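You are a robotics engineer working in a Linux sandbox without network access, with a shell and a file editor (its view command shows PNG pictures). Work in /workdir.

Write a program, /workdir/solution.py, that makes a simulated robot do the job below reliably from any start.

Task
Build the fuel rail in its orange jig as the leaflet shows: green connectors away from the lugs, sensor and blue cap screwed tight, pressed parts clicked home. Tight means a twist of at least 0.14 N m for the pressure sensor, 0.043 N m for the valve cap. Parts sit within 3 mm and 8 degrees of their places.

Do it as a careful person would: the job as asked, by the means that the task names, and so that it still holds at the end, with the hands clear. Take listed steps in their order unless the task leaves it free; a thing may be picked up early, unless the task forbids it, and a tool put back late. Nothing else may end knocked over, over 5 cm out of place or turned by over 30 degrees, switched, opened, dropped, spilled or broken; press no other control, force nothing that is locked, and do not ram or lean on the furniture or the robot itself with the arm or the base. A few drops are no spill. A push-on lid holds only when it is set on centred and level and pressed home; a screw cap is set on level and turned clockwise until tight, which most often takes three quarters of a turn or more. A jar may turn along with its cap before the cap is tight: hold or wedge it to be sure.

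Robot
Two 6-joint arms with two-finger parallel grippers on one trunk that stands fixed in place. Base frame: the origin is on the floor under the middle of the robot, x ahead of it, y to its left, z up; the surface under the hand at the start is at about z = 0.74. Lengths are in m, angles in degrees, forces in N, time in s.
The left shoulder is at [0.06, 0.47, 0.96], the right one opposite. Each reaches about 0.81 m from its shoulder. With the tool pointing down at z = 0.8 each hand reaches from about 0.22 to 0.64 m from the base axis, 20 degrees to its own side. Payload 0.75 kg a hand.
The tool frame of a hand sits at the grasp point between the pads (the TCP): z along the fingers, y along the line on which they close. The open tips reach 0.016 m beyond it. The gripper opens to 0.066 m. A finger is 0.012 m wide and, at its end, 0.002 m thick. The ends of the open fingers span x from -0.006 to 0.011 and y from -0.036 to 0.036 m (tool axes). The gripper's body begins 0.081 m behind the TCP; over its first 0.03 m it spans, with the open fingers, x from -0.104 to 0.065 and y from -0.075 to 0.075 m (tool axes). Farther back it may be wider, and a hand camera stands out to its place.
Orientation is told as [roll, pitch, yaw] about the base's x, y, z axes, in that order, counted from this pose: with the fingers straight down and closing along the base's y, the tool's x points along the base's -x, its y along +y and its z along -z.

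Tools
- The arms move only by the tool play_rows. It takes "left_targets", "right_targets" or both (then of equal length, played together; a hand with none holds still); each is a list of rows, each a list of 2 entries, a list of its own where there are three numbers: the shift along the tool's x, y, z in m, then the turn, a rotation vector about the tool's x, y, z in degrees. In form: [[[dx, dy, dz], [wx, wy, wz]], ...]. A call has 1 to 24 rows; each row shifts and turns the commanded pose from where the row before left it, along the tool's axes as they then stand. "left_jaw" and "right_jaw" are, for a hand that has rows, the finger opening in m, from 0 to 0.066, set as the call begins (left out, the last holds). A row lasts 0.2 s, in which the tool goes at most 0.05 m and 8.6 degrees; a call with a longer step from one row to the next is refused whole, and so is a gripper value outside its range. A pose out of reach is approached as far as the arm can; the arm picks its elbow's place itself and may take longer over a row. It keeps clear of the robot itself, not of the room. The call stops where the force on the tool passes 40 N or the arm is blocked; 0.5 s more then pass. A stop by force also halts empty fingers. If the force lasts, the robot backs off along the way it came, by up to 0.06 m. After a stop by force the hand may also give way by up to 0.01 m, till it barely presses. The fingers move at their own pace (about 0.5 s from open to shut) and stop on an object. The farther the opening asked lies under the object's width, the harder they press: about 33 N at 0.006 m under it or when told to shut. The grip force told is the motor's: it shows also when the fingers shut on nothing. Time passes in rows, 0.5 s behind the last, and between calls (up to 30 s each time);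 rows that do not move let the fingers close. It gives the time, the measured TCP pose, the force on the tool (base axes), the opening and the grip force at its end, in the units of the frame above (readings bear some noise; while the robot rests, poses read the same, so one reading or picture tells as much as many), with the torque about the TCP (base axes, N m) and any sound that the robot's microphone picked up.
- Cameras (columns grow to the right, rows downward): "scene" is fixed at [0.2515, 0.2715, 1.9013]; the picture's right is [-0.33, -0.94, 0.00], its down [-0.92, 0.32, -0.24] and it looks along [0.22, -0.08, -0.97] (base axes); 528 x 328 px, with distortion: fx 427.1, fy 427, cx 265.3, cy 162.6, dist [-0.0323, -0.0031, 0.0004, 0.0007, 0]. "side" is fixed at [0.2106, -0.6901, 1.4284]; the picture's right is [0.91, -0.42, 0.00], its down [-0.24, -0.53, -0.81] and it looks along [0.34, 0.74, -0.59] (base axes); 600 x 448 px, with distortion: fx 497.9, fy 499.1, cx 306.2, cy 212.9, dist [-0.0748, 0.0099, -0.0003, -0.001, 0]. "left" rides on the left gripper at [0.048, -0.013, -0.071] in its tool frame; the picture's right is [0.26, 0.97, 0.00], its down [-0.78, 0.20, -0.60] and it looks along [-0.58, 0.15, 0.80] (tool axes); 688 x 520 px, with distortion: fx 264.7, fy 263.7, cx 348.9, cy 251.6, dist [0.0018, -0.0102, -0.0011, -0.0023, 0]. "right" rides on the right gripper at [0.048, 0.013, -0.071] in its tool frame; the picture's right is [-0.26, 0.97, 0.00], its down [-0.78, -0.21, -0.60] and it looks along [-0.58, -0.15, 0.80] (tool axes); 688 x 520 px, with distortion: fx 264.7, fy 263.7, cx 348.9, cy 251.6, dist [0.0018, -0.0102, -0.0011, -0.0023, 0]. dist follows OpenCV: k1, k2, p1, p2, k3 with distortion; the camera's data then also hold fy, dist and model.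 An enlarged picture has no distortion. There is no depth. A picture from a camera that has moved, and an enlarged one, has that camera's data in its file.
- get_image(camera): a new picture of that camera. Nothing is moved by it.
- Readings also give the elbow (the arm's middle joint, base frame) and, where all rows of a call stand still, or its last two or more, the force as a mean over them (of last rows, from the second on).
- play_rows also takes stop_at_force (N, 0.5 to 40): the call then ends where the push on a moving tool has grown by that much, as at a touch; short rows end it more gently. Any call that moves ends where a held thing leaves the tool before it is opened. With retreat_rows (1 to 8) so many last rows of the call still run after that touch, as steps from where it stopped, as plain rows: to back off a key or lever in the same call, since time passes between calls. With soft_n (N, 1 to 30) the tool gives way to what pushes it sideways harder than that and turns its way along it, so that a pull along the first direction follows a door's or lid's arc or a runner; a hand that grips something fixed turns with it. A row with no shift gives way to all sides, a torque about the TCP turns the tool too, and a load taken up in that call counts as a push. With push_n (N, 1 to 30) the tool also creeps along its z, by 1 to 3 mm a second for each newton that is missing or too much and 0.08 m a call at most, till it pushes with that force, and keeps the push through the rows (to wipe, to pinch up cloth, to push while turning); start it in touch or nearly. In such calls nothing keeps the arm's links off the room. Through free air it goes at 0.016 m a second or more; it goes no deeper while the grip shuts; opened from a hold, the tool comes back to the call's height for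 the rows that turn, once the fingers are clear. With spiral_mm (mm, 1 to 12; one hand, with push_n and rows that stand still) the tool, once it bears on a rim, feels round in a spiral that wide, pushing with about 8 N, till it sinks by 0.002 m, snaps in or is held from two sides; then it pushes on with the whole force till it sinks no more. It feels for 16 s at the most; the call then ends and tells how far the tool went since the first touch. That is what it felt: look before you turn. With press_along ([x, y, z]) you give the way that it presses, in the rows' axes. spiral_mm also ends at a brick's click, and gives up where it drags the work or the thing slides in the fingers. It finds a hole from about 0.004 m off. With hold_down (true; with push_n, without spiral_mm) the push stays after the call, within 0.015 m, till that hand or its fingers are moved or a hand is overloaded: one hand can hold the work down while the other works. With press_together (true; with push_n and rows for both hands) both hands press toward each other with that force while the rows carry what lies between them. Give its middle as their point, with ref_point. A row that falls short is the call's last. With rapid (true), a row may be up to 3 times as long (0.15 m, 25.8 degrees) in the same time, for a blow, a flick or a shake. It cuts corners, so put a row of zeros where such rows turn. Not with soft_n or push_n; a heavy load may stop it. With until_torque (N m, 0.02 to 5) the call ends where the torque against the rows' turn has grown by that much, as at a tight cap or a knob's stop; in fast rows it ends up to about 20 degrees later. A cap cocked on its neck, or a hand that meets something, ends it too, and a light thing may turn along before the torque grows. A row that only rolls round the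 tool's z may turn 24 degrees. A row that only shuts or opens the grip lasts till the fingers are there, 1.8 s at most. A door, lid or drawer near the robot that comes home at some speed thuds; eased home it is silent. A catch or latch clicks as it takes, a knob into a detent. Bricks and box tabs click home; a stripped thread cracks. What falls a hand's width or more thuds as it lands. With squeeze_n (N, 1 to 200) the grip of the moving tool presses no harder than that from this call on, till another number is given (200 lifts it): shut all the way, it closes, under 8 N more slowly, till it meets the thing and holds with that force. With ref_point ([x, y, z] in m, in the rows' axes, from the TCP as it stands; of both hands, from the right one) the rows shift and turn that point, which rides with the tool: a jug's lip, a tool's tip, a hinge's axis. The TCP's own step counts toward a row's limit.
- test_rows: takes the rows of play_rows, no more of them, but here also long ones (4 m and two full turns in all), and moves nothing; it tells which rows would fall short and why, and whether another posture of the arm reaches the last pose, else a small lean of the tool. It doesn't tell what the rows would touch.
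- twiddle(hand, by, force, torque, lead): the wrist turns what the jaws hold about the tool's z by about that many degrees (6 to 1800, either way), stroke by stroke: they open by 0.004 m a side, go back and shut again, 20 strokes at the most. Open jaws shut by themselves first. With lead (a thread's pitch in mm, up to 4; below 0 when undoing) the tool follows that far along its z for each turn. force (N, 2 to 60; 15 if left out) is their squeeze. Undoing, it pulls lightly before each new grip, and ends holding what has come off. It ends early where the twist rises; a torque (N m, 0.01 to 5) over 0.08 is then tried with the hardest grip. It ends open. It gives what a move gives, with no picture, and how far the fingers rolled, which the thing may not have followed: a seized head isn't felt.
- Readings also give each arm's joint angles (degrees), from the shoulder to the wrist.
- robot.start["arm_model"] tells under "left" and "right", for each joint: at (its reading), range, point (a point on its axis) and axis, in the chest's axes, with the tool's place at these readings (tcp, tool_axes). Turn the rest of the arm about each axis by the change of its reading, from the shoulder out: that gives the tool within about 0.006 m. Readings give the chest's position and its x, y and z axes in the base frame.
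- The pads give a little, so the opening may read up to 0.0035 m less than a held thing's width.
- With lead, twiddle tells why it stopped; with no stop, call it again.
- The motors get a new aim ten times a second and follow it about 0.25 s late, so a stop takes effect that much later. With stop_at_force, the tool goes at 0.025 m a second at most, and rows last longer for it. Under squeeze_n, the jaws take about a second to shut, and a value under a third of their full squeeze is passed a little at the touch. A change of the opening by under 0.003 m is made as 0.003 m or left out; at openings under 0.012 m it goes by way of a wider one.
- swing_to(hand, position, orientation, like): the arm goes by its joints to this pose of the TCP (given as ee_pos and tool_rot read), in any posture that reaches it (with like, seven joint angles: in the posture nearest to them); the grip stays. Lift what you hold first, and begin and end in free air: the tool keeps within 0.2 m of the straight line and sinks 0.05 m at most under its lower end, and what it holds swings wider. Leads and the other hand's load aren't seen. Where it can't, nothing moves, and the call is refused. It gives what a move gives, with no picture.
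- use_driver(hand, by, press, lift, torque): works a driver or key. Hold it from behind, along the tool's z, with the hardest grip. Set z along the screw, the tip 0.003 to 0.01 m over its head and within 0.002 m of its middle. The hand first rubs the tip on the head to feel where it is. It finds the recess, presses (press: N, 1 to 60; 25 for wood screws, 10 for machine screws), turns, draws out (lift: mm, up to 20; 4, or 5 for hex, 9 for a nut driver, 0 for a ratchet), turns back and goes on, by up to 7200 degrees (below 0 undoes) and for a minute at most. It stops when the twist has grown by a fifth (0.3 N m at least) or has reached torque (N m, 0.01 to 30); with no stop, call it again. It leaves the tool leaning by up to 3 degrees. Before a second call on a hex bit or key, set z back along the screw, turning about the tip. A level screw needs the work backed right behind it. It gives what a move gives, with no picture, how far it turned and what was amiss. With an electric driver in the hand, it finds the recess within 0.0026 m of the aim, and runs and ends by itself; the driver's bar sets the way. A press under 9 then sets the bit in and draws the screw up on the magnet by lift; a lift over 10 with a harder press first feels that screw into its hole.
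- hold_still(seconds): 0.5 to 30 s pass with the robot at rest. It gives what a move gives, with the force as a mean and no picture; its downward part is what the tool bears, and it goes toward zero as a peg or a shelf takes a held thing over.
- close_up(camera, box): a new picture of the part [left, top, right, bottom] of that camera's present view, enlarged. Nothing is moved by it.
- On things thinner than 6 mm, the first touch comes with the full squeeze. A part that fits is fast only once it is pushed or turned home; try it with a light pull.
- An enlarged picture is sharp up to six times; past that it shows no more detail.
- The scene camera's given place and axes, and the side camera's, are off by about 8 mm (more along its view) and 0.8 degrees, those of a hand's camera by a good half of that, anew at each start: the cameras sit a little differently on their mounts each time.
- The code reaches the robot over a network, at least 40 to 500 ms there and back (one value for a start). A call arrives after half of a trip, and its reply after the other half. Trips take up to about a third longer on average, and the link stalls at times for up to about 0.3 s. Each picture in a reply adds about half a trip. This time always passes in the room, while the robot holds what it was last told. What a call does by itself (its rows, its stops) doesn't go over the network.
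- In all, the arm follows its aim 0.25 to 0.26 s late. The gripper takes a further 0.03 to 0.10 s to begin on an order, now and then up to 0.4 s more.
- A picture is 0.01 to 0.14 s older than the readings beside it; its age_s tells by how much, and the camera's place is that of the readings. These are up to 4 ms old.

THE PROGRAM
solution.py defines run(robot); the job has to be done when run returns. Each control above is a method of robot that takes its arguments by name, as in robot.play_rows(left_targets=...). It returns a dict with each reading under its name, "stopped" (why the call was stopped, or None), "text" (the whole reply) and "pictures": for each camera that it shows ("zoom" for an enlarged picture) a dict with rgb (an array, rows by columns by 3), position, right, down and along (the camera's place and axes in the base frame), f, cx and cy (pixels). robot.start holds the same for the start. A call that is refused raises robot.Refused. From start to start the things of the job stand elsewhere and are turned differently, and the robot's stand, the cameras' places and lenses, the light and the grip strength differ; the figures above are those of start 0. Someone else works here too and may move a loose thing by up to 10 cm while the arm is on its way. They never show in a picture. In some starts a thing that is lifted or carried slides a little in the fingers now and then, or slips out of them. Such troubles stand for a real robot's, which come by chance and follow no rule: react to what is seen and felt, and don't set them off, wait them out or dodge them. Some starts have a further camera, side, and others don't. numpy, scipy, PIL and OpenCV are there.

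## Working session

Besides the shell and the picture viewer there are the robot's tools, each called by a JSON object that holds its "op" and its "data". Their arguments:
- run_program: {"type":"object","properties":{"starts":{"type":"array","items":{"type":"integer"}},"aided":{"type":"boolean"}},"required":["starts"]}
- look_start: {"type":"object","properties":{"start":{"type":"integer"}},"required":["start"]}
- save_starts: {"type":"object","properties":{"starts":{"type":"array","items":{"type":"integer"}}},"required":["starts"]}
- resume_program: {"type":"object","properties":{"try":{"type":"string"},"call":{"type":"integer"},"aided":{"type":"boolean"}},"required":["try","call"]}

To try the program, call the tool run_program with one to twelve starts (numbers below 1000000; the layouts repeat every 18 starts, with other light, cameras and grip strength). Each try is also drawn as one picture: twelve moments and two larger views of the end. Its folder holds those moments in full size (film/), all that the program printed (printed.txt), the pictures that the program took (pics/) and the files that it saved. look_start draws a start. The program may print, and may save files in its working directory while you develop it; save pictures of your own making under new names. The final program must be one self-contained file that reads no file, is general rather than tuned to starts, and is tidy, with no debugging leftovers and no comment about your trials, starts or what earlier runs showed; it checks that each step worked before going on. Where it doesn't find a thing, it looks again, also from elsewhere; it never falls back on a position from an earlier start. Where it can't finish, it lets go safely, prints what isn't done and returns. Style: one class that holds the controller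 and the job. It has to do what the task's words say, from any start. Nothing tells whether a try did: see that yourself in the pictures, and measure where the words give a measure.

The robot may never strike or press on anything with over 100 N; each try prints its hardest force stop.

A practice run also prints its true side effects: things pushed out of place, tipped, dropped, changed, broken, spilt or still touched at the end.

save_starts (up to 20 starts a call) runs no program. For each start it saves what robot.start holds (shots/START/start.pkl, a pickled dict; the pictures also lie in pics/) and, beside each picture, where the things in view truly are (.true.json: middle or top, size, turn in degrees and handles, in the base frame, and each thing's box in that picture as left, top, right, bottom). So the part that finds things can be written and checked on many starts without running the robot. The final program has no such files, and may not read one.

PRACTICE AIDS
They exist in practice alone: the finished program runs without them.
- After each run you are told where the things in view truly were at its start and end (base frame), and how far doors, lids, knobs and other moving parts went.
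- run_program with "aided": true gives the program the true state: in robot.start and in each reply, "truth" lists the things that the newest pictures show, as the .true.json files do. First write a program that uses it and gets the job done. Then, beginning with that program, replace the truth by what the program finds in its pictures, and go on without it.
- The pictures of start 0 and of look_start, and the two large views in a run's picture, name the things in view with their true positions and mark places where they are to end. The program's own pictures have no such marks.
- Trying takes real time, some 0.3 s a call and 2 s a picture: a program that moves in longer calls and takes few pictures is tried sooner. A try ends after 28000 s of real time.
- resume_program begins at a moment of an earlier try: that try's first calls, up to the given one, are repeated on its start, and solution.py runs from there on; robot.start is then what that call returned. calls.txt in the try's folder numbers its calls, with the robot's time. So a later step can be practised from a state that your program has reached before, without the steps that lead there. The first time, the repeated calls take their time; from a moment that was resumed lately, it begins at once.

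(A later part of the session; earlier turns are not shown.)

```bash
cd /workdir; cat src/d_control.py
```

```text
# ---------------------------------------------------------------- controller and job

PICTURE = np.array([688.0, 520.0])
MAP_CORNER, MAP_SIZE = np.array([-1000, -700]), (1500, 2000)
ARM_DOUBT = np.r_[60, 60, 8, np.array([0.5, 0.5, 4, 2, 1, 1, 4, 3, 4]) * DEG, 0.5, 0.4, 0.7, np.array([0.3] * 3) * DEG]
POSE_NOISE = scatter(0.3, 0.08)
SAG = np.array([0, 0.225, 0.13, 1.0, 0.6, 1.0]) * DEG
FRICTION = np.array([0.15, 0.7, 0.33, 0.25, 0.25, 0.25]) * DEG
OPEN = 66.0
WEIGHTS = {'rail': 4.0}
SQUEEZES = {'ring': 1.5}
PUSHES = {'rail': 9, 'valve cap': 7, 'sensor': 7, 'ring': 7, 'nozzle cap': 7}
PITCHES = {'valve cap': 1.2, 'sensor': 1.5}
KEYED, LYING, LAID = ('rail', 'injector'), ('injector', 'sensor', 'bush'), ('rail', 'ring', 'nozzle cap')
HANDING, SETTING = 2.5, 3.5
RIM = 1.3
SLIP_TWIST, SENSOR_TWIST = 0.06, 0.26
HEXAGON_HEIGHT, HEXAGON_OPENING = 17.0, 36.0
COUNTS = {'injector': 4, 'ring': 4, 'nozzle cap': 4, 'bush': 2}
LIKELY, SURE, PLAIN = 0.45, 0.55, 0.62


def leaflet():
    """The steps in their order: what goes where, how far it has to go in, and the drawing and pose of its host."""
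    def step(kind, host, x, y, entry, seat):
        return Record(kind=kind, host=host, seat=host[1] @ shift(x, y, seat), depth=entry - seat,
                      cant=None, part=None, done=False)

    rail = DRAWINGS['rail'], RAIL_SEAT
    injectors = [step('injector', rail, x, 0, 32, 21) for x in CUPS]
    nozzles = [(DRAWINGS['injector'], injector.seat) for injector in injectors]
    return [step('rail', (FIXTURE, np.eye(4)), 0, 0, 39, 26), step('inlet cap', rail, 179, 0, 58, 43),
            step('damper', rail, 93, 0, 28, 17.5), step('valve cap', rail, -93, 0, 36, 28.4),
            step('sensor', rail, 0, 0, 28, 19.6), *[step('bush', rail, x, LUG_HOLE, 10, 2.8) for x in (-93, 93)], *injectors,
            *[step('ring', nozzle, 0, 0, 78.3, 55) for nozzle in nozzles],
            *[step('nozzle cap', nozzle, 0, 0, 78.3, 65) for nozzle in nozzles]]


class FuelRailJob:
    """Calibrates both arms on the jig, finds the parts and builds them in, in the leaflet's order."""

    def __init__(self, robot):
        self.robot, self.reading = robot, robot.start
        self.rng = np.random.default_rng(0)
        self.base = shift(z=-TABLE_HEIGHT)
        self.fixed, self.barred = [], np.zeros(MAP_SIZE, np.uint8)
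        self.parts = [Record(kind=kind, drawing=shape, weight=WEIGHTS.get(kind, 0.2), pose=None)
                      for kind, shape in DRAWINGS.items() for _ in range(COUNTS.get(kind, 1))]
        self.steps, self.maps, self.clicked = leaflet(), {}, False
        self.arms = [self.new_arm(name, side) for name, side in SIDES.items()]

    # ------------------------------------------------------------ readings and calibration

    def new_arm(self, name, side):
        shoulder = shift(*np.round(np.array(self.reading['chest position']) * 1000) + [60, -470 * side, 0])
        arm = Record(name=name, side=side, shoulder=shoulder, errors=np.zeros(18), doubt=np.diag(ARM_DOUBT ** 2),
                     sightings=[], bias=np.zeros((2, 6)), grey=np.full(3, 128.0), held=None, jaw=OPEN, pinned=False,
                     setbacks=[])
        self.read(arm)
        arm.command = arm.told
        arm.camera = arm.told_camera = inverse(shoulder @ links(side, arm.q)[-1]) @ \
            self.camera_pose(self.reading['pictures'][name])
        return arm

    @staticmethod
    def camera_pose(picture):
        axes = Rotation.from_matrix(np.c_[picture['right'], picture['down'], picture['along']]).as_matrix()
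        return frame(axes, np.array(picture['position']) * 1000)

    def read(self, arm):
        """Takes the newest readings; the tool's pose is told more finely than the joints, so both are used."""
        name = arm.name
        rotation = Rotation.from_euler('xyz', self.reading[name + '_tool_rot'], degrees=True).as_matrix()
        arm.told = frame(rotation @ FINGERS_DOWN, np.array(self.reading[name + '_ee_pos']) * 1000)
        q = np.delete(self.reading[name + '_joint angles'], 2) * DEG
        frames = arm.shoulder @ links(arm.side, q)
        weights = np.repeat([0.0075, 1], 3)
        slopes = adjoint(frame(frames[-1, :3, :3].T, 0)) @ jacobian(arm.side, frames, frames[-1, :3, 3])
        arm.q = q + np.linalg.lstsq(np.vstack([slopes * weights[:, None], np.eye(6)]),
                                    np.r_[difference(frames[-1], arm.told) * weights, np.zeros(6)], rcond=None)[0]
        arm.opening = self.reading[name + '_grip_width'] * 1000

    def call(self, control, **arguments):
        self.reading = getattr(self.robot, control)(**arguments)
        self.clicked |= any(line.startswith('heard') and ('snap' in line or 'click' in line)
                            for line in self.reading['text'].splitlines())
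        for arm in self.arms:
            self.read(arm)
        return self.reading

    def frames(self, arm, q):
        """The true frames of the joints and the tool at these joint readings."""
        frames = self.base @ arm.shoulder @ nudge(arm.errors[:6]) @ links(arm.side, q + arm.errors[6:12])
        frames[-1] = frames[-1] @ nudge(arm.errors[12:])
        return frames

    def pose(self, arm, q=None):
        return self.frames(arm, arm.q if q is None else q)[-1]

    def shoulder(self, arm):
        return self.frames(arm, arm.q)[0, :3, 3]

    def joints(self, arm, poses):
        """The joint readings that truly bring the tool to these poses, and whether the arm can take them."""
        root = self.base @ arm.shoulder @ nudge(arm.errors[:6])
        q, reached = joints_for(arm.side, inverse(root) @ poses @ inverse(nudge(arm.errors[12:])))
        q = q - arm.errors[6:12]
        return q, reached & ((q > JOINT_LIMITS[0]) & (q < JOINT_LIMITS[1])).all(-1)

    def camera_slopes(self, arm, q):
        """The camera's pose, and how it changes with each of the arm's errors."""
        frames = self.frames(arm, q)
        camera = frames[-1] @ arm.camera
        slopes = np.c_[adjoint(inverse(camera) @ self.base @ arm.shoulder @ nudge(arm.errors[:6])),
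                       adjoint(frame(camera[:3, :3].T, 0)) @ jacobian(arm.side, frames, camera[:3, 3]),
                       adjoint(inverse(arm.camera))]
        return camera, slopes

    def calibrate(self, arm, rounds):
        """Fits the arm's errors to all its sightings of the jig, trusting those less that stand out."""
        for _ in range(rounds):
            normal, pull = np.diag(ARM_DOUBT ** -2.0), -arm.errors / ARM_DOUBT ** 2
            for sighting in arm.sightings:
                camera, slopes = self.camera_slopes(arm, sighting.q)
                miss = difference(camera, sighting.camera)
                weight = sighting.weight / (1 + (rounds == 1) * miss @ sighting.weight @ miss / 30)
                normal += slopes.T @ weight @ slopes
                pull += slopes.T @ weight @ miss
            arm.doubt = np.linalg.inv(normal)
            arm.errors = arm.errors + arm.doubt @ pull

    # ------------------------------------------------------------ pictures

    def picture(self, arm, points=None, zoom=1.0, middle=PICTURE / 2):
        """A view from the arm's camera, enlarged round a pixel, or round points of the world as far as they fit."""
        if points is not None:
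            in_camera = carried(inverse(self.pose(arm) @ arm.camera), np.reshape(points, (-1, 3)))
            pixels = project(self.lenses[arm.name], in_camera)
            middle = (pixels.min(0) + pixels.max(0)) / 2
            zoom = np.clip((PICTURE / (np.ptp(pixels, axis=0) + 1)).min(), 1, zoom)
        corner = np.clip(middle - PICTURE / zoom / 2, 0, PICTURE - PICTURE / zoom)
        box = np.r_[corner, corner + PICTURE / zoom].round().tolist()
        return self.view_of(arm, self.robot.close_up(camera=arm.name, box=box)['pictures']['zoom'])

    def view_of(self, arm, shot):
        tool = inverse(arm.shoulder) @ self.camera_pose(shot) @ inverse(arm.told_camera)
        view = Record(arm=arm, q=joints_for(arm.side, tool)[0], opening=arm.opening, focal=shot['f'],
                      centre=np.array([shot['cx'], shot['cy']]), masked=np.ones(shot['rgb'].shape[:2], np.uint8))
        view.pose = self.pose(arm, view.q) @ arm.camera
        view.masked[4:-4, 4:-4] = 0
        for side in (1, -1):
            for k in range(len(FINGER) - 1):
                corners = carried(inverse(arm.camera), finger_corners(side, arm.opening, FINGER[k:k + 2]))
                fill(view.masked, project(view, corners), 1)
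        view.masked = cv2.dilate(view.masked, np.ones((7, 7), np.uint8))
        pixels = np.argwhere(view.masked[::12, ::12] == 0) * 12
        spots = on_level(view, pixels[:, ::-1], 0.0)
        on_table = (self.heights(spots, 20) == 0) & self.on_bench(spots)
        if on_table.sum() > 150:
            arm.grey = np.median(shot['rgb'][tuple(pixels[on_table].T)], axis=0) + 1.0
        view.tones = tones_of(shot['rgb'], arm.grey)
        return view

    def on_bench(self, points, margin=0.0):
        x, y, _ = np.moveaxis(carried(inverse(self.base), points), -1, 0)
        return (x > 200 + margin) & (x < 820 - margin) & (abs(y) < 690 - margin)

    def find_camera(self, arm):
        """Finds where the camera sits on its hand from the fingers' edges at three openings."""
        shots = []
        for opening in (OPEN, 45.0, 24.0):
            self.grip(arm, opening)
            view = self.picture(arm, carried(self.pose(arm), (0, 0, 5)), 2.2)
            view.masked[4:-4, 4:-4] = 0
            shots.append((view, fingertip_drawing(arm.opening)))
        doubt, best = scatter(3.5, 0.5), None
        to_camera = adjoint(inverse(arm.told_camera))
        for view, fingers in shots[:2] * 2:
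            view.pose = arm.told_camera
            at_middle = adjoint(shift(*-fingers.middle) @ arm.told_camera)
            pose = search(view, fingers, np.eye(4), at_middle @ doubt @ at_middle.T, self.rng)
            fits = []
            for other, drawn in shots:
                other.pose = arm.told_camera
                at_middle = adjoint(shift(*-drawn.middle) @ arm.told_camera)
                fits.append(refine([other], drawn, pose, at_middle @ scatter(3.5, 0.3) @ at_middle.T,
                                   (5, 3, 2, 1.5, 1.2), expected=np.eye(4)))
            score = np.mean([fit.score for fit in fits])
            if best is None or score > best.score:
                evidence = sum(fit.evidence for fit in fits) + to_camera.T @ np.linalg.inv(doubt) @ to_camera * 1e-3
                step = np.linalg.solve(evidence, sum(fit.evidence @ difference(pose, fit.pose) for fit in fits))
                best = Record(score=score, pose=pose @ nudge(step))
            if best.score > 0.7:
                break
        arm.camera = inverse(best.pose) @ arm.told_camera
        return best.score

    def sight_jig(self, view, doubt=None):
        """Looks for the jig in a view; where it is found, the view's pose and the arm's calibration are mended."""
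        arm = view.arm
        view.pose, slopes = self.camera_slopes(arm, view.q)
        to_middle = adjoint(shift(*-FIXTURE.middle) @ view.pose)
        if doubt is None:
            doubt = to_middle @ (slopes @ arm.doubt @ slopes.T + 4 * POSE_NOISE) @ to_middle.T
        blockers = self.blockers()
        for attempt in range(3):
            start = np.eye(4)
            if attempt or np.trace(doubt[:3, :3]) > 3:
                start = search(view, FIXTURE, start, doubt * (1 + attempt), self.rng, blockers)
            fit = refine([view], FIXTURE, start, doubt * 9, (2, 1.5, 1, 1, 0.8), blockers, np.eye(4))
            if fit.count < 60:
                break
            if fit.score > 0.66:
                view.pose = inverse(fit.pose) @ view.pose
                to_camera = adjoint(view.pose)
                doubt = np.linalg.inv(to_camera.T @ fit.evidence @ to_camera + np.linalg.inv(scatter(50, 10)))
                arm.sightings.append(Record(q=view.q, camera=view.pose, weight=np.linalg.inv(doubt + POSE_NOISE)))
                self.calibrate(arm, 3 if len(arm.sightings) < 5 else 1)
                return True
        return False

    # ------------------------------------------------------------ room to move

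    def blockers(self, but=None):
        return [(part.drawing, part.pose) for part in self.parts if part is not but and part.pose is not None]

    def heights(self, points, margin, but=None):
        """The height of the highest thing within a margin of each point."""
        things = self.fixed + self.blockers(but)
        state = b''.join(pose.round(1).tobytes() for _, pose in things)
        if state not in self.maps:
            heights = self.barred.copy()
            hulls = [carried(pose, hull) for shape, pose in things for hull in shape.hulls]
            for hull in sorted(hulls, key=lambda corners: corners[:, 2].max()):
                fill(heights, hull[:, :2] - MAP_CORNER, int(np.clip(hull[:, 2].max().round(), 0, 255)))
            self.maps = dict(list(self.maps.items())[-1:] + [(state, {0: heights})])
        maps = self.maps[state]
        if margin not in maps:
            maps[margin] = cv2.dilate(maps[0], disc(margin) if margin < 8 else square(2 * margin + 1))
        cells = np.clip((points[..., :2] - MAP_CORNER).round().astype(int), 0, np.array(MAP_SIZE[::-1]) - 1)
        return maps[margin][cells[..., 1], cells[..., 0]]

    def headroom(self, poses, points, margin, but=None, floor=0):
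        """How high the lowest of some points that ride with the tool stays over what lies under it."""
        spots = points @ np.swapaxes(poses[..., :3, :3], -1, -2) + poses[..., None, :3, 3]
        heights = self.heights(spots, margin, but)
        return (spots[..., 2] - np.where(heights == 255, 330, np.maximum(heights, floor, dtype=float))).min(-1)

    @contextmanager
    def as_built(self, steps):
        """For the while, the parts of these steps count as standing in their seats."""
        fixed, self.fixed = self.fixed, self.fixed + [(DRAWINGS[step.kind], step.seat) for step in steps]
        yield
        self.fixed = fixed

    def riders(self, arm):
        """Points on the hand and on what it holds."""
        points = [fingers(max(arm.jaw, arm.opening))[::3], HAND_SKIN[::2]]
        if arm.held:
            points.append(carried(arm.held.in_hand, arm.held.drawing.skin))
        return np.vstack(points)

    # ------------------------------------------------------------ motion

    def yielding(self, arm, q, force, point):
        """How far the joints give under a force at a point of the tool frame."""
        frames = self.frames(arm, q)
        return jacobian(arm.side, frames, carried(frames[-1], point))[:3].T @ force / JOINT_STIFFNESS

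    def lag(self, arm, q, way):
        """How far the joints stay off their aim after moving one way (1, -1) or while they rest (0)."""
        sag = SAG * weight_torques(arm.side, q)
        if arm.held:
            sag = sag + self.yielding(arm, q, (0, 0, -arm.held.weight), arm.held.in_hand[:3, 3])
        return sag - way * (FRICTION + [0, 0.3, 0, 0, 0, 0] * abs(sag)) + arm.bias[0] + way * arm.bias[1]

    def send(self, arm, aims, **options):
        """Plays joint aims as rows; tells whether they ran through."""
        poses, last = [], arm.command
        for aim in aims:
            pose = arm.shoulder @ links(arm.side, aim)[-1]
            step = difference(last, pose)
            count = int(max(np.linalg.norm(step[:3]) / 49, np.linalg.norm(step[3:]) / (8.5 * DEG))) + 1
            poses += [last @ nudge(step * (k + 1) / count) for k in range(count)]
            last = pose
        for batch in np.array_split(poses, (len(poses) + 23) // 24):
            steps = [difference(a, b) for a, b in zip([arm.command, *batch], batch)]
            rows = [[(step[:3] / 1000).tolist(), (step[3:] / DEG).tolist()] for step in steps]
            reply = self.call('play_rows', **{arm.name + '_targets': rows, arm.name + '_jaw': arm.jaw / 1000},
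                              **options)
            arm.command = batch[-1]
            if reply['stopped'] or np.linalg.norm(arm.command[:3, 3] - arm.told[:3, 3]) > 45:
                arm.command = arm.told
                self.anchor(arm)
                return False
        return True

    def anchor(self, arm):
        """Orders the arm to where it is: this takes off any push, and makes its commanded pose known anew."""
        aim = arm.q - self.lag(arm, arm.q, 0)
        pose = arm.shoulder @ links(arm.side, aim)[-1]
        angles = Rotation.from_matrix(pose[:3, :3] @ FINGERS_DOWN).as_euler('xyz', degrees=True)
        with suppress(self.robot.Refused):
            self.call('swing_to', hand=arm.name, position=(pose[:3, 3] / 1000).tolist(), orientation=angles.tolist(),
                      like=np.insert(aim / DEG, 2, 0).tolist())
            arm.command = pose

    def overloaded(self, arm, q):
        return arm.held is not None and shoulder_load(q, arm.held.weight) > SHOULDER_LIFTS + 0.25

    def spared(self, arm, path):
        """Far out, the shoulder holds a heavy load but can't raise it: there the elbow has to make the height."""
        eased = [arm.q]
        for q in path:
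            if q[1] < eased[-1][1] and self.overloaded(arm, eased[-1]):
                wanted, held = self.frames(arm, q), np.r_[q[0], eased[-1][1], q[2:]]
                for _ in range(4):
                    elbow, wrist = self.frames(arm, held)[[2, 4], :3, 3]
                    held[2] += (wrist[2] - wanted[4, 2, 3]) / np.linalg.norm((wrist - elbow)[:2])
                    held[2] = max(held[2], JOINT_LIMITS[0, 2] + 8 * DEG)
                q = self.joints(arm, shift(*(self.frames(arm, held)[4, :3, 3] - wanted[4, :3, 3])) @ wanted[-1])[0]
                q[1] = held[1]
            eased.append(q)
        return eased[1:]

    def aims(self, arm, path, push=0.0):
        """Aims that lead each joint along a path by its friction, and press the fingertips down; the last way too."""
        aims, way = [], np.zeros(6)
        for last, q in zip([arm.q, *path], path):
            way = np.clip(way + (q - last) / (0.03 * DEG), -1, 1)
            aims.append(q - self.lag(arm, q, way) + self.yielding(arm, q, (0, 0, -push), (PAD_X, 0, TIP)))
        return aims, way

    def drive(self, arm, path, exact=False):
        """Takes the joints along a path, and leaves them where they don't creep."""
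        if exact:
            self.anchor(arm)
        path = self.spared(arm, path)
        (aims, way), last = self.aims(arm, path), path[-1]
        moved = abs(last - arm.q) > 0.25 * DEG
        arrived = self.send(arm, aims + aims[-1:] * (2 if exact else 1) + [last - self.lag(arm, last, 0)])
        if arrived and exact:
            miss = np.clip(arm.q - last, -0.4 * DEG, 0.4 * DEG) * moved
            arm.bias += 0.1 * np.array([miss, miss * way])
        return arrived

    def straight(self, arm, start, goal, step):
        """The joint path along a straight line of the tool."""
        way = difference(start, goal)
        count = int(max(np.linalg.norm(way[:3]) / step, np.linalg.norm(way[3:]) / (min(step / 4, 7) * DEG))) + 1
        return list(self.joints(arm, np.array([start @ nudge(way * (k + 1) / count) for k in range(count)]))[0])

    def move(self, arm, goal, step=20.0, exact=False):
        return self.drive(arm, self.straight(arm, self.pose(arm), goal, step), exact)

    def crossing(self, arm, start, goal, count):
        """The joint path from one pose to another; the rail's length is kept level on it, by turning about the wrist."""
        path = np.linspace(*self.joints(arm, np.array([start, goal]))[0], count + 1)
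        if not arm.held or arm.held.kind != 'rail':
            return list(path)
        wrists = self.pose(arm, path) @ shift(z=-HAND)
        along = wrists[1:-1, :3, :3] @ arm.held.in_hand[:3, 0]
        wrists[1:-1, :3, :3] = Rotation.from_rotvec(np.cross(along, along * (1, 1, 0))).as_matrix() @ wrists[1:-1, :3, :3]
        return list(self.joints(arm, wrists @ shift(z=HAND))[0])

    def route(self, arm, goal):
        """The joint path up, across as low as is safe, and down to a pose, and how much headroom it lacks."""
        start, riders = self.pose(arm), self.riders(arm)
        level, lack = min(start[2, 3], goal[2, 3]), 0.0
        pace, floor = (0.6, 0) if arm.held and arm.held.kind == 'rail' else (1.0, 25)
        for _ in range(8):
            level += np.clip(lack + 2, 8, 60) * (lack > 0)
            tops = [shift(z=max(level - pose[2, 3], 0)) @ pose for pose in (start, goal)]
            probes = self.pose(arm, np.array(self.spared(arm, self.crossing(arm, *tops, 20))))
            steps = np.array([difference(u, v) for u, v in zip(probes, probes[1:])])
            length = np.linalg.norm(steps[:, :3], axis=1).sum()
            lack = min(22, 8 + length / 8) - self.headroom(probes, riders, 20, floor=floor * (length > 150)).min()
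            if lack <= 0:
                break
        count = int(max(length / 42, np.linalg.norm(steps[:, 3:], axis=1).sum() / (7.8 * DEG)) / pace) + 1
        path = self.straight(arm, start, tops[0], 35 * pace) if tops[0][2, 3] > start[2, 3] else []
        path += self.crossing(arm, *tops, count)[1:]
        if tops[1][2, 3] > goal[2, 3]:
            path += self.straight(arm, tops[1], goal, 30 * pace)
        before = path[-2] if len(path) > 1 else arm.q
        return path[:-1] + [0.75 * path[-1] + 0.25 * before, path[-1]], lack

    def tucked(self, arm, shoulder):
        """A free pose with the shoulder at this angle and under little load, in which the rail's length lies level."""
        waist, elbow, yaw, roll = self.rng.uniform((20, 50, -180, -58), (80, 115, 180, 58), (30000, 4)).T * DEG
        wrists = self.pose(arm, np.c_[waist, np.full(30000, shoulder), elbow, np.zeros((30000, 3))]) @ shift(z=-HAND)
        poses = turn('z', yaw) @ turn('x', roll) @ inverse(arm.held.in_hand)
        poses[:, :3, 3] = wrists[:, :3, 3] + HAND * poses[:, :3, 2]
        q, usable = self.joints(arm, poses)
        loads = shoulder_load(q, arm.held.weight) - SHOULDER_LIFTS
        usable &= (loads < 0) & (poses[:, 2, 3] > 40) & (poses[:, 2, 3] < 180)
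        for end in (-190, 190):
            usable &= self.on_bench((poses @ arm.held.in_hand @ shift(x=end))[:, :3, 3], -20)
        costs = 3 * np.maximum(loads + 0.7, 0) + abs(roll) + abs(q - arm.q) @ (1, 0, 0, 0.3, 0, 0.5) + strain(q) / 2
        poses, costs = poses[usable][:3000], costs[usable][:3000]
        room = self.headroom(poses, self.riders(arm)[::2], 20)
        costs = np.where(room > 12, costs + abs(room - 35) / 60, np.inf)
        return next((poses[k] for k in np.argsort(costs)[:30] if costs[k] < np.inf and self.route(arm, poses[k])[1] < 8), None)

    def relieve(self, arm):
        """Swings the rail away from the back of the bench, tucks it under the forearm, and so raises the shoulder."""
        self.drive(arm, self.route(arm, self.pose(arm, np.r_[max(arm.q[0], 56 * DEG), arm.q[1:]]))[0])
        for shoulder in (arm.q[1], 28 * DEG):
            pose = None if self.slipped(arm) else self.tucked(arm, shoulder)
            if pose is None or not self.drive(arm, self.route(arm, pose)[0]):
                return

    def travel(self, arm, goal, exact=False, alone=True):
        """Goes to a pose after the other arm has made room; a stop by the joints' friction is tried again."""
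        if alone:
            self.park(self.other(arm))
        for _ in range(4):
            if self.overloaded(arm, arm.q) and self.joints(arm, goal)[0][1] < arm.q[1] - 1.5 * DEG:
                self.relieve(arm)
                arm.pinned = self.overloaded(arm, arm.q)
            elif self.drive(arm, self.route(arm, goal)[0], exact):
                return not self.slipped(arm)
            if self.slipped(arm):
                break
        return False

    def grip(self, arm, opening, **options):
        arm.jaw = opening
        still = [[[0, 0, 0], [0, 0, 0]]]
        self.call('play_rows', **{arm.name + '_targets': still, arm.name + '_jaw': opening / 1000}, **options)

    def park(self, arm):
        pose = self.base @ frame(FINGERS_DOWN, (250, -600 * arm.side, TABLE_HEIGHT + 270))
        if np.linalg.norm(self.pose(arm)[:3, 3] - pose[:3, 3]) > 40:
            self.travel(arm, pose, alone=False)

    def other(self, arm):
        return self.arms[arm is self.arms[0]]

    def facing(self, arm, point, distance, turns, aside=-0.12):
        """Tool poses, turned as given, from which the camera sees a point just past the fingertips."""
        poses = np.array(turns)
        poses[..., :3, 3] = point - poses[..., :3, :3] @ (arm.camera[:3, 3] + distance * unit(np.array([aside, 0, 1])))
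        return poses
```

```bash
cd /workdir; cat src/e_setup.py src/f_find.py
```

```text
    # ------------------------------------------------------------ getting ready

    def find_jig(self, arm):
        """Looks along the bench for the jig, and makes its frame that of the work."""
        for x, y, yaw in ((450, 0, 0), (450, 150, 0), (400, -100, 30), (520, 100, -30), (350, 300, 0)):
            turned_hand = self.base @ turn('z', yaw * DEG) @ turn('y', -8 * DEG) @ frame(FINGERS_DOWN, 0)
            spot = carried(self.base, (x, -y * arm.side, TABLE_HEIGHT))
            pose = self.facing(arm, spot, 330, turned_hand)
            self.travel(arm, pose)
            view = self.picture(arm)
            guess = jig_guess(view)
            if guess.score < 0.2:
                continue
            before, self.base = self.base, inverse(guess.pose) @ self.base
            if not self.fixed:
                if self.sight_jig(view, scatter((12, 12, 10), (3, 3, 2.5))):
                    self.fixed = [(FIXTURE, np.eye(4))]
                    return True
            else:
                view.pose = inverse(guess.pose) @ view.pose
                found = self.sight_jig(view, scatter((12, 12, 10), (3, 3, 2.5)))
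                if found:
                    self.base = before
                    self.calibrate(arm, 4)
                    return True
            self.base = before
        return False

    def study_jig(self, arm, count):
        """Looks at the jig from the poses that teach most about the arm's errors."""
        for _ in range(2 * count):
            if len(arm.sightings) >= count:
                break
            spots = np.c_[self.rng.uniform(-230, 230, 300), np.zeros((300, 2))]
            poses = self.facing(arm, spots, 230, hand_turns(self.rng, 300, 45))
            q, reached = self.joints(arm, poses)
            reached &= (self.headroom(poses, self.riders(arm), 40) > 60) & (abs(q[:, 3]) < 100 * DEG)
            gains = []
            for option in q[reached][:50]:
                slopes = self.camera_slopes(arm, option)[1]
                gain = np.linalg.slogdet(slopes @ arm.doubt @ slopes.T + POSE_NOISE)[1]
                gains.append(gain - 0.5 * abs(option - arm.q).max())
            self.travel(arm, poses[reached][np.argmax(gains)])
            self.sight_jig(self.picture(arm))

    def get_ready(self):
        self.lenses = {name: Record(focal=shot['f'], centre=np.array([shot['cx'], shot['cy']]))
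                       for name, shot in self.reading['pictures'].items()}
        for arm in self.arms:
            self.anchor(arm)
        for arm in self.arms:
            self.travel(arm, self.base @ frame(FINGERS_DOWN, (330, -330 * arm.side, TABLE_HEIGHT + 230)))
            self.find_camera(arm)
            self.grip(arm, OPEN)
            if not self.find_jig(arm):
                return False
            behind = carried(self.base, block(inverse(self.base)[0, 3] + 170, 1300, -900, 900, 0, 1))
            fill(self.barred, behind[:, :2] - MAP_CORNER, 255)
            self.maps = {}
            self.study_jig(arm, 8)
        return True

    # ------------------------------------------------------------ finding the parts

    def ground(self, point):
        """The height of what a loose part at this point rests on: the table or the plate of the jig."""
        return 8.0 if abs(point[0]) < 215 and abs(point[1] - 9) < 49 else 0.3

    def map_clutter(self, views):
        """Bars the back of the bench where no view shows it bare; the leaflet there leans away from its foot."""
        cell, size = 4.0, (215, 400)
        to_base, corner = inverse(self.base @ shift(z=TABLE_HEIGHT)), np.array([140.0, -800.0])
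        bare = np.zeros(size[::-1], bool)
        for view in views:
            light, a, b = np.moveaxis(view.tones, -1, 0)
            odd = ((light > 0.25) | (np.hypot(a, b) > 0.25)) & (silhouette(view, self.fixed) == 0)
            seen_from = Record(**{**vars(view), 'pose': to_base @ view.pose})
            odd, shown = plan_view(seen_from, np.float32(odd), 0.0, corner, size, cell)
            odd = cv2.morphologyEx(np.uint8(shown & (odd > 0.5)), cv2.MORPH_CLOSE, square(5)) | ~shown
            bare |= shown & (cv2.morphologyEx(odd, cv2.MORPH_OPEN, square(9)) == 0)
        x = corner[0] + cell * np.arange(size[0])
        barred = np.maximum.accumulate((~bare & (x > to_base[0, 3] + 170)) | (x > 810), axis=1)
        heights = np.uint8(np.minimum(barred * (15 + 2 * cell * np.cumsum(barred, axis=1)), 255))
        heights[:, 0], heights[:, 1:11] = 200, 130
        to_map = shift(*-MAP_CORNER) @ inverse(to_base) @ shift(*corner) @ np.diag([cell, cell, 1, 1])
        self.barred = cv2.warpAffine(heights, to_map[:2, [0, 1, 3]], MAP_SIZE[::-1], flags=cv2.INTER_NEAREST,
                                     borderMode=cv2.BORDER_REPLICATE)
        self.maps = {}

    def in_the_open(self, point):
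        column, row = (point[:2] - MAP_CORNER).astype(int)
        return bool(self.on_bench(point)) and self.barred[row, column] == 0

    def guesses(self, kind, view, pixel):
        """The least misfit, and the likeliest poses, of a resting part whose mark is at this pixel."""
        shape, mark = DRAWINGS[kind], MARKS[kind][1]
        slid = []
        for pose in resting_turns(kind):
            lowest, anchor = carried(pose, shape.corners)[:, 2].min(), carried(pose, mark)
            spot = on_level(view, pixel, anchor[2] - lowest)
            spot = on_level(view, pixel, anchor[2] - lowest + self.ground(spot))
            slid.append(slide(view, shape, shift(*(spot - anchor)) @ pose, 15 if kind == 'damper' else 7))
        misfits, poses = zip(*sorted(slid, key=lambda guess: guess[0]))
        standing = [pose for pose in poses[4:] if abs(pose[2, 2]) > 0.99 and kind != 'rail']
        return misfits[0] + 0.4 * (1 - showing(view, shape, poses[0])), list(poses[:4]) + standing

    def recognise(self, kind, view, guesses, views):
        """The best fit, in all the views, that grows from guesses made in one of them."""
        shape, best, blockers = DRAWINGS[kind], Record(merit=0.0), self.fixed + self.blockers()
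        for guess in guesses:
            doubt = self.rest_doubt(guess, 3)
            pose = refine([view], shape, guess, doubt, (3, 2, 1.5), self.fixed).pose
            others = [other for other in views if showing(other, shape, pose) > 0.2]
            fit = refine(others, shape, pose, doubt, (4, 3, 2, 1.5, 1, 1), self.fixed, guess)
            share, count = agreement(others, shape, fit.pose, blockers)
            fit.merit = share * min(1, 0.55 + 0.3 * count) - 0.01 * fit.stray - 0.05 * (MARKS[kind][0] == METAL)
            best = max(best, fit, key=lambda option: option.merit)
        return best

    @staticmethod
    def rest_doubt(pose, height):
        """How far a resting part may be from a guess: one that stands is level, one that lies may lean."""
        standing = abs(pose[2, 2]) > 0.99
        doubt = scatter((3, 3, 0.3), (0.3, 0.3, 5)) if standing else scatter((3, 3, height), 7)
        to_part = adjoint(frame(pose[:3, :3].T, 0))
        return to_part @ doubt @ to_part.T

    def candidates(self, kind, views):
        """The patches in the views that may be a part of this kind, the best first."""
        paint, _, least, _ = MARKS[kind]
        found, screened = [], []
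        for view in views:
            found += [Record(view=view, pixel=pixel, spot=on_level(view, pixel, 12.0), size=min(area / least, 3))
                      for pixel, area in patches(view, paint, self.blockers()) if least < area < 14 * least]
        for patch in sorted(found, key=lambda option: -option.size * self.rng.uniform(1, 1.1)):
            near = [other.misfit for other in screened if np.linalg.norm(other.spot - patch.spot) < 15]
            if len(near) < 3 and min(near, default=1) > 0.3 and len(screened) < 100 and self.in_the_open(patch.spot):
                patch.misfit, patch.guesses = self.guesses(kind, patch.view, patch.pixel)
                screened.append(patch)
        return sorted([patch for patch in screened if patch.misfit < 0.8], key=lambda option: option.misfit)

    def find_parts(self, views, enough):
        """Gives the parts whose places aren't known the best fits in these views, if they have enough merit."""
        def take(fit, least):
            if lost and fit.merit > least:
                middle = carried(fit.pose, DRAWINGS[kind].middle)
                if all(np.linalg.norm(carried(pose, shape.middle) - middle) > 8 for shape, pose in self.blockers()):
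                    lost.pop().pose = fit.pose

        for view in views:
            view.distances = edge_distances(view.tones)
        for kind in MARKS:
            lost, fits = [part for part in self.parts if part.kind == kind and part.pose is None], []
            for patch in self.candidates(kind, views) if lost else []:
                column, row = np.int32(patch.pixel)
                if lost and len(fits) < 16 and not silhouette(patch.view, self.blockers())[row, column]:
                    fits.append(self.recognise(kind, patch.view, patch.guesses, views))
                    take(fits[-1], SURE)
            for doubtful in sorted(fits, key=lambda option: -option.merit):
                take(doubtful, enough)

    def scan(self, around=None, reach=2000.0):
        """Views that show the bench, or the part of it round a point, twice over."""
        grid = np.meshgrid(np.arange(240, 790, 20), np.arange(-670, 680, 20), TABLE_HEIGHT)
        cells = carried(self.base, np.stack(grid, -1).reshape(-1, 3))
        wanted = 2.0 * (np.linalg.norm(cells - (0 if around is None else around), axis=1) < reach)
        nearest = np.argmin([np.linalg.norm(cells - self.shoulder(arm), axis=1) for arm in self.arms], axis=0)
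        views = []
        for k, arm in enumerate(self.arms):
            for _ in range(8):
                own = np.flatnonzero((nearest == k) & (wanted > 0))
                if (wanted[own] ** 2).sum() < min(60, reach / 5) or arm.held:
                    break
                poses = self.facing(arm, cells[self.rng.choice(own, 500)], 340, hand_turns(self.rng, 500, 35), -0.25)
                q, usable = self.joints(arm, poses)
                usable &= (self.headroom(poses, self.riders(arm), 30) > 30) & (abs(q[:, 3]) < 90 * DEG)
                cameras = poses[usable] @ arm.camera
                sight = cells - cameras[:, None, :3, 3]
                pixels = project(self.lenses[arm.name], sight @ cameras[:, :3, :3])
                shown = (abs(pixels - (344, 128)) < (325, 112)).all(-1) & (unit(sight)[..., 2] < -0.72)
                gains = shown @ (wanted ** 2 * np.where(nearest == k, 1, 0.5)) / (4 + abs(q[usable] - arm.q).max(1))
                self.travel(arm, poses[usable][gains.argmax()])
                wanted = np.maximum(wanted - shown[gains.argmax()], 0)
                views += [self.picture(arm, zoom=1.8, middle=(x, 0)) for x in (0, PICTURE[0])]
        return views

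    def survey(self, around=None, reach=2000.0):
        views = self.scan(around, reach)
        for view in views:
            self.sight_jig(view)
        if not self.blockers() and around is None:
            self.map_clutter(views)
        self.find_parts(views, LIKELY if around is None else SURE)

    def look_for(self, part):
        """Searches the bench round the place where a part has gone missing."""
        spot, part.pose = carried(part.pose, part.drawing.middle) * (1, 1, 0), None
        for reach in (60 + part.drawing.radius, 160 + part.drawing.radius):
            if part.pose is None:
                self.survey(spot, reach)

    def follow(self, view, shape, poses, doubt, blockers):
        """The fit of a drawing that is expected near one of some poses; if it isn't there, the search is widened."""
        view.distances, poses, best = edge_distances(view.tones), np.reshape(poses, (-1, 4, 4)), Record(merit=-1.0)
        scale = view.focal / np.linalg.norm(carried(poses[0], shape.middle) - view.pose[:3, 3])
        spins = SPINS[:4 if shape is DRAWINGS['sensor'] else 1]
        for spread, pose in product((0, 2, 12), [pose @ spin for pose in poses for spin in spins]):
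            start = search(view, shape, pose, doubt * spread, self.rng, blockers) if spread else pose
            fit = refine([view], shape, start, doubt * max(spread / 2, 1), (0.8 * scale, 0.5 * scale, 3, 2, 1.5, 1.5),
                         blockers, pose)
            fit.merit = agreement([view], shape, fit.pose, blockers)[0] - 0.003 * spread
            best = max(best, fit, key=lambda option: option.merit)
            if best.merit > PLAIN:
                break
        return best

    def framing(self, part, pose, margin):
        """Points that frame a part, or the middle of a long one, with a margin."""
        corners = part.drawing.corners
        low, high = np.maximum(corners.min(0), -80) - margin, np.minimum(corners.max(0), 80) + margin
        return carried(pose, block(*np.c_[low, high].ravel()))

    def examine(self, arm, part):
        """Mends a resting part's pose from a close view; tells whether it was there."""
        view, blockers = self.picture(arm, self.framing(part, part.pose, 8), 3), self.fixed + self.blockers(part)
        seats = [step.seat for step in self.steps if step.part is part]
        fit = self.follow(view, part.drawing, [part.pose] + seats, self.rest_doubt(part.pose, 0.8), blockers)
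        if fit.merit < SURE and not seats:
            mark = project(view, carried(inverse(view.pose) @ fit.pose, MARKS[part.kind][1]))
            for guess in self.guesses(part.kind, view, mark)[1]:
                other = self.follow(view, part.drawing, guess, self.rest_doubt(guess, 0.8), blockers)
                fit = other if other.merit > max(fit.merit + 0.05, SURE) else fit
        if fit.merit > LIKELY:
            part.pose = fit.pose
        return fit.merit > LIKELY

    def covered(self, part, camera):
        """The share of a part's upper half that other parts hide from a camera."""
        points = carried(part.pose, part.drawing.skin[part.drawing.skin[:, 2] > part.drawing.middle[2]][::5])
        return np.any([hidden(shape, carried(inverse(pose), points), (inverse(pose) @ camera)[:3, 3])
                       for shape, pose in self.fixed + self.blockers(part)], axis=0).mean()

    def look_at(self, part):
        """Takes a hand to where its camera has a free and slanting view of a part; gives that arm."""
        middle, options = carried(part.pose, part.drawing.middle), []
        for arm in self.arms:
            poses = self.facing(arm, middle, 160, hand_turns(self.rng, 800, 50))
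            q, usable = self.joints(arm, poses)
            usable &= self.headroom(poses, self.riders(arm), 20) > 15
            costs = strain(q) / 2 + 0.3 * abs(q - arm.q).max(1) + \
                4 * abs(unit((poses @ arm.camera)[:, :3, 3] - middle)[:, 2] - 0.78)
            options += [(costs[k] + 10 * self.covered(part, poses[k] @ arm.camera), arm, poses[k])
                        for k in np.flatnonzero(usable)[:60]]
        _, arm, pose = min(options, key=lambda option: option[0])
        self.travel(arm, pose)
        return arm

    def follow_held(self, view, part, tool, adrift, blockers):
        """The fit of a held part, in a hand whose place is this uncertain; it may have swung round between the pads."""
        pads, best = shift(PAD_X, 0, BITES[0][0]), Record(merit=-1.0)
        for swing in (0, 28, -28, 56, -56):
            in_hand = pads @ turn('y', swing * DEG) @ inverse(pads) @ part.in_hand
            to_middle = adjoint(shift(*-part.drawing.middle) @ inverse(in_hand) @ pads)
            doubt = to_middle @ (scatter((0.6, 0.3, 1.0), (1.5, 4.0, 2.0)) + scatter(adrift, 0)) @ to_middle.T
            fit = self.follow(view, part.drawing, tool @ in_hand, doubt, blockers)
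            fit.merit += -0.06 if swing else 0.06
            best = max(best, fit, key=lambda option: option.merit)
            if best.merit > SURE:
                break
        return best

    def examine_held(self, arm, view):
        """Mends the pose of the part in the hand; tells whether it was seen."""
        part, tool = arm.held, view.pose @ inverse(arm.camera)
        fit = self.follow_held(view, part, tool, 0.0, self.blockers())
        if fit.merit > LIKELY:
            part.in_hand = inverse(tool) @ fit.pose
        return fit.merit > LIKELY
```

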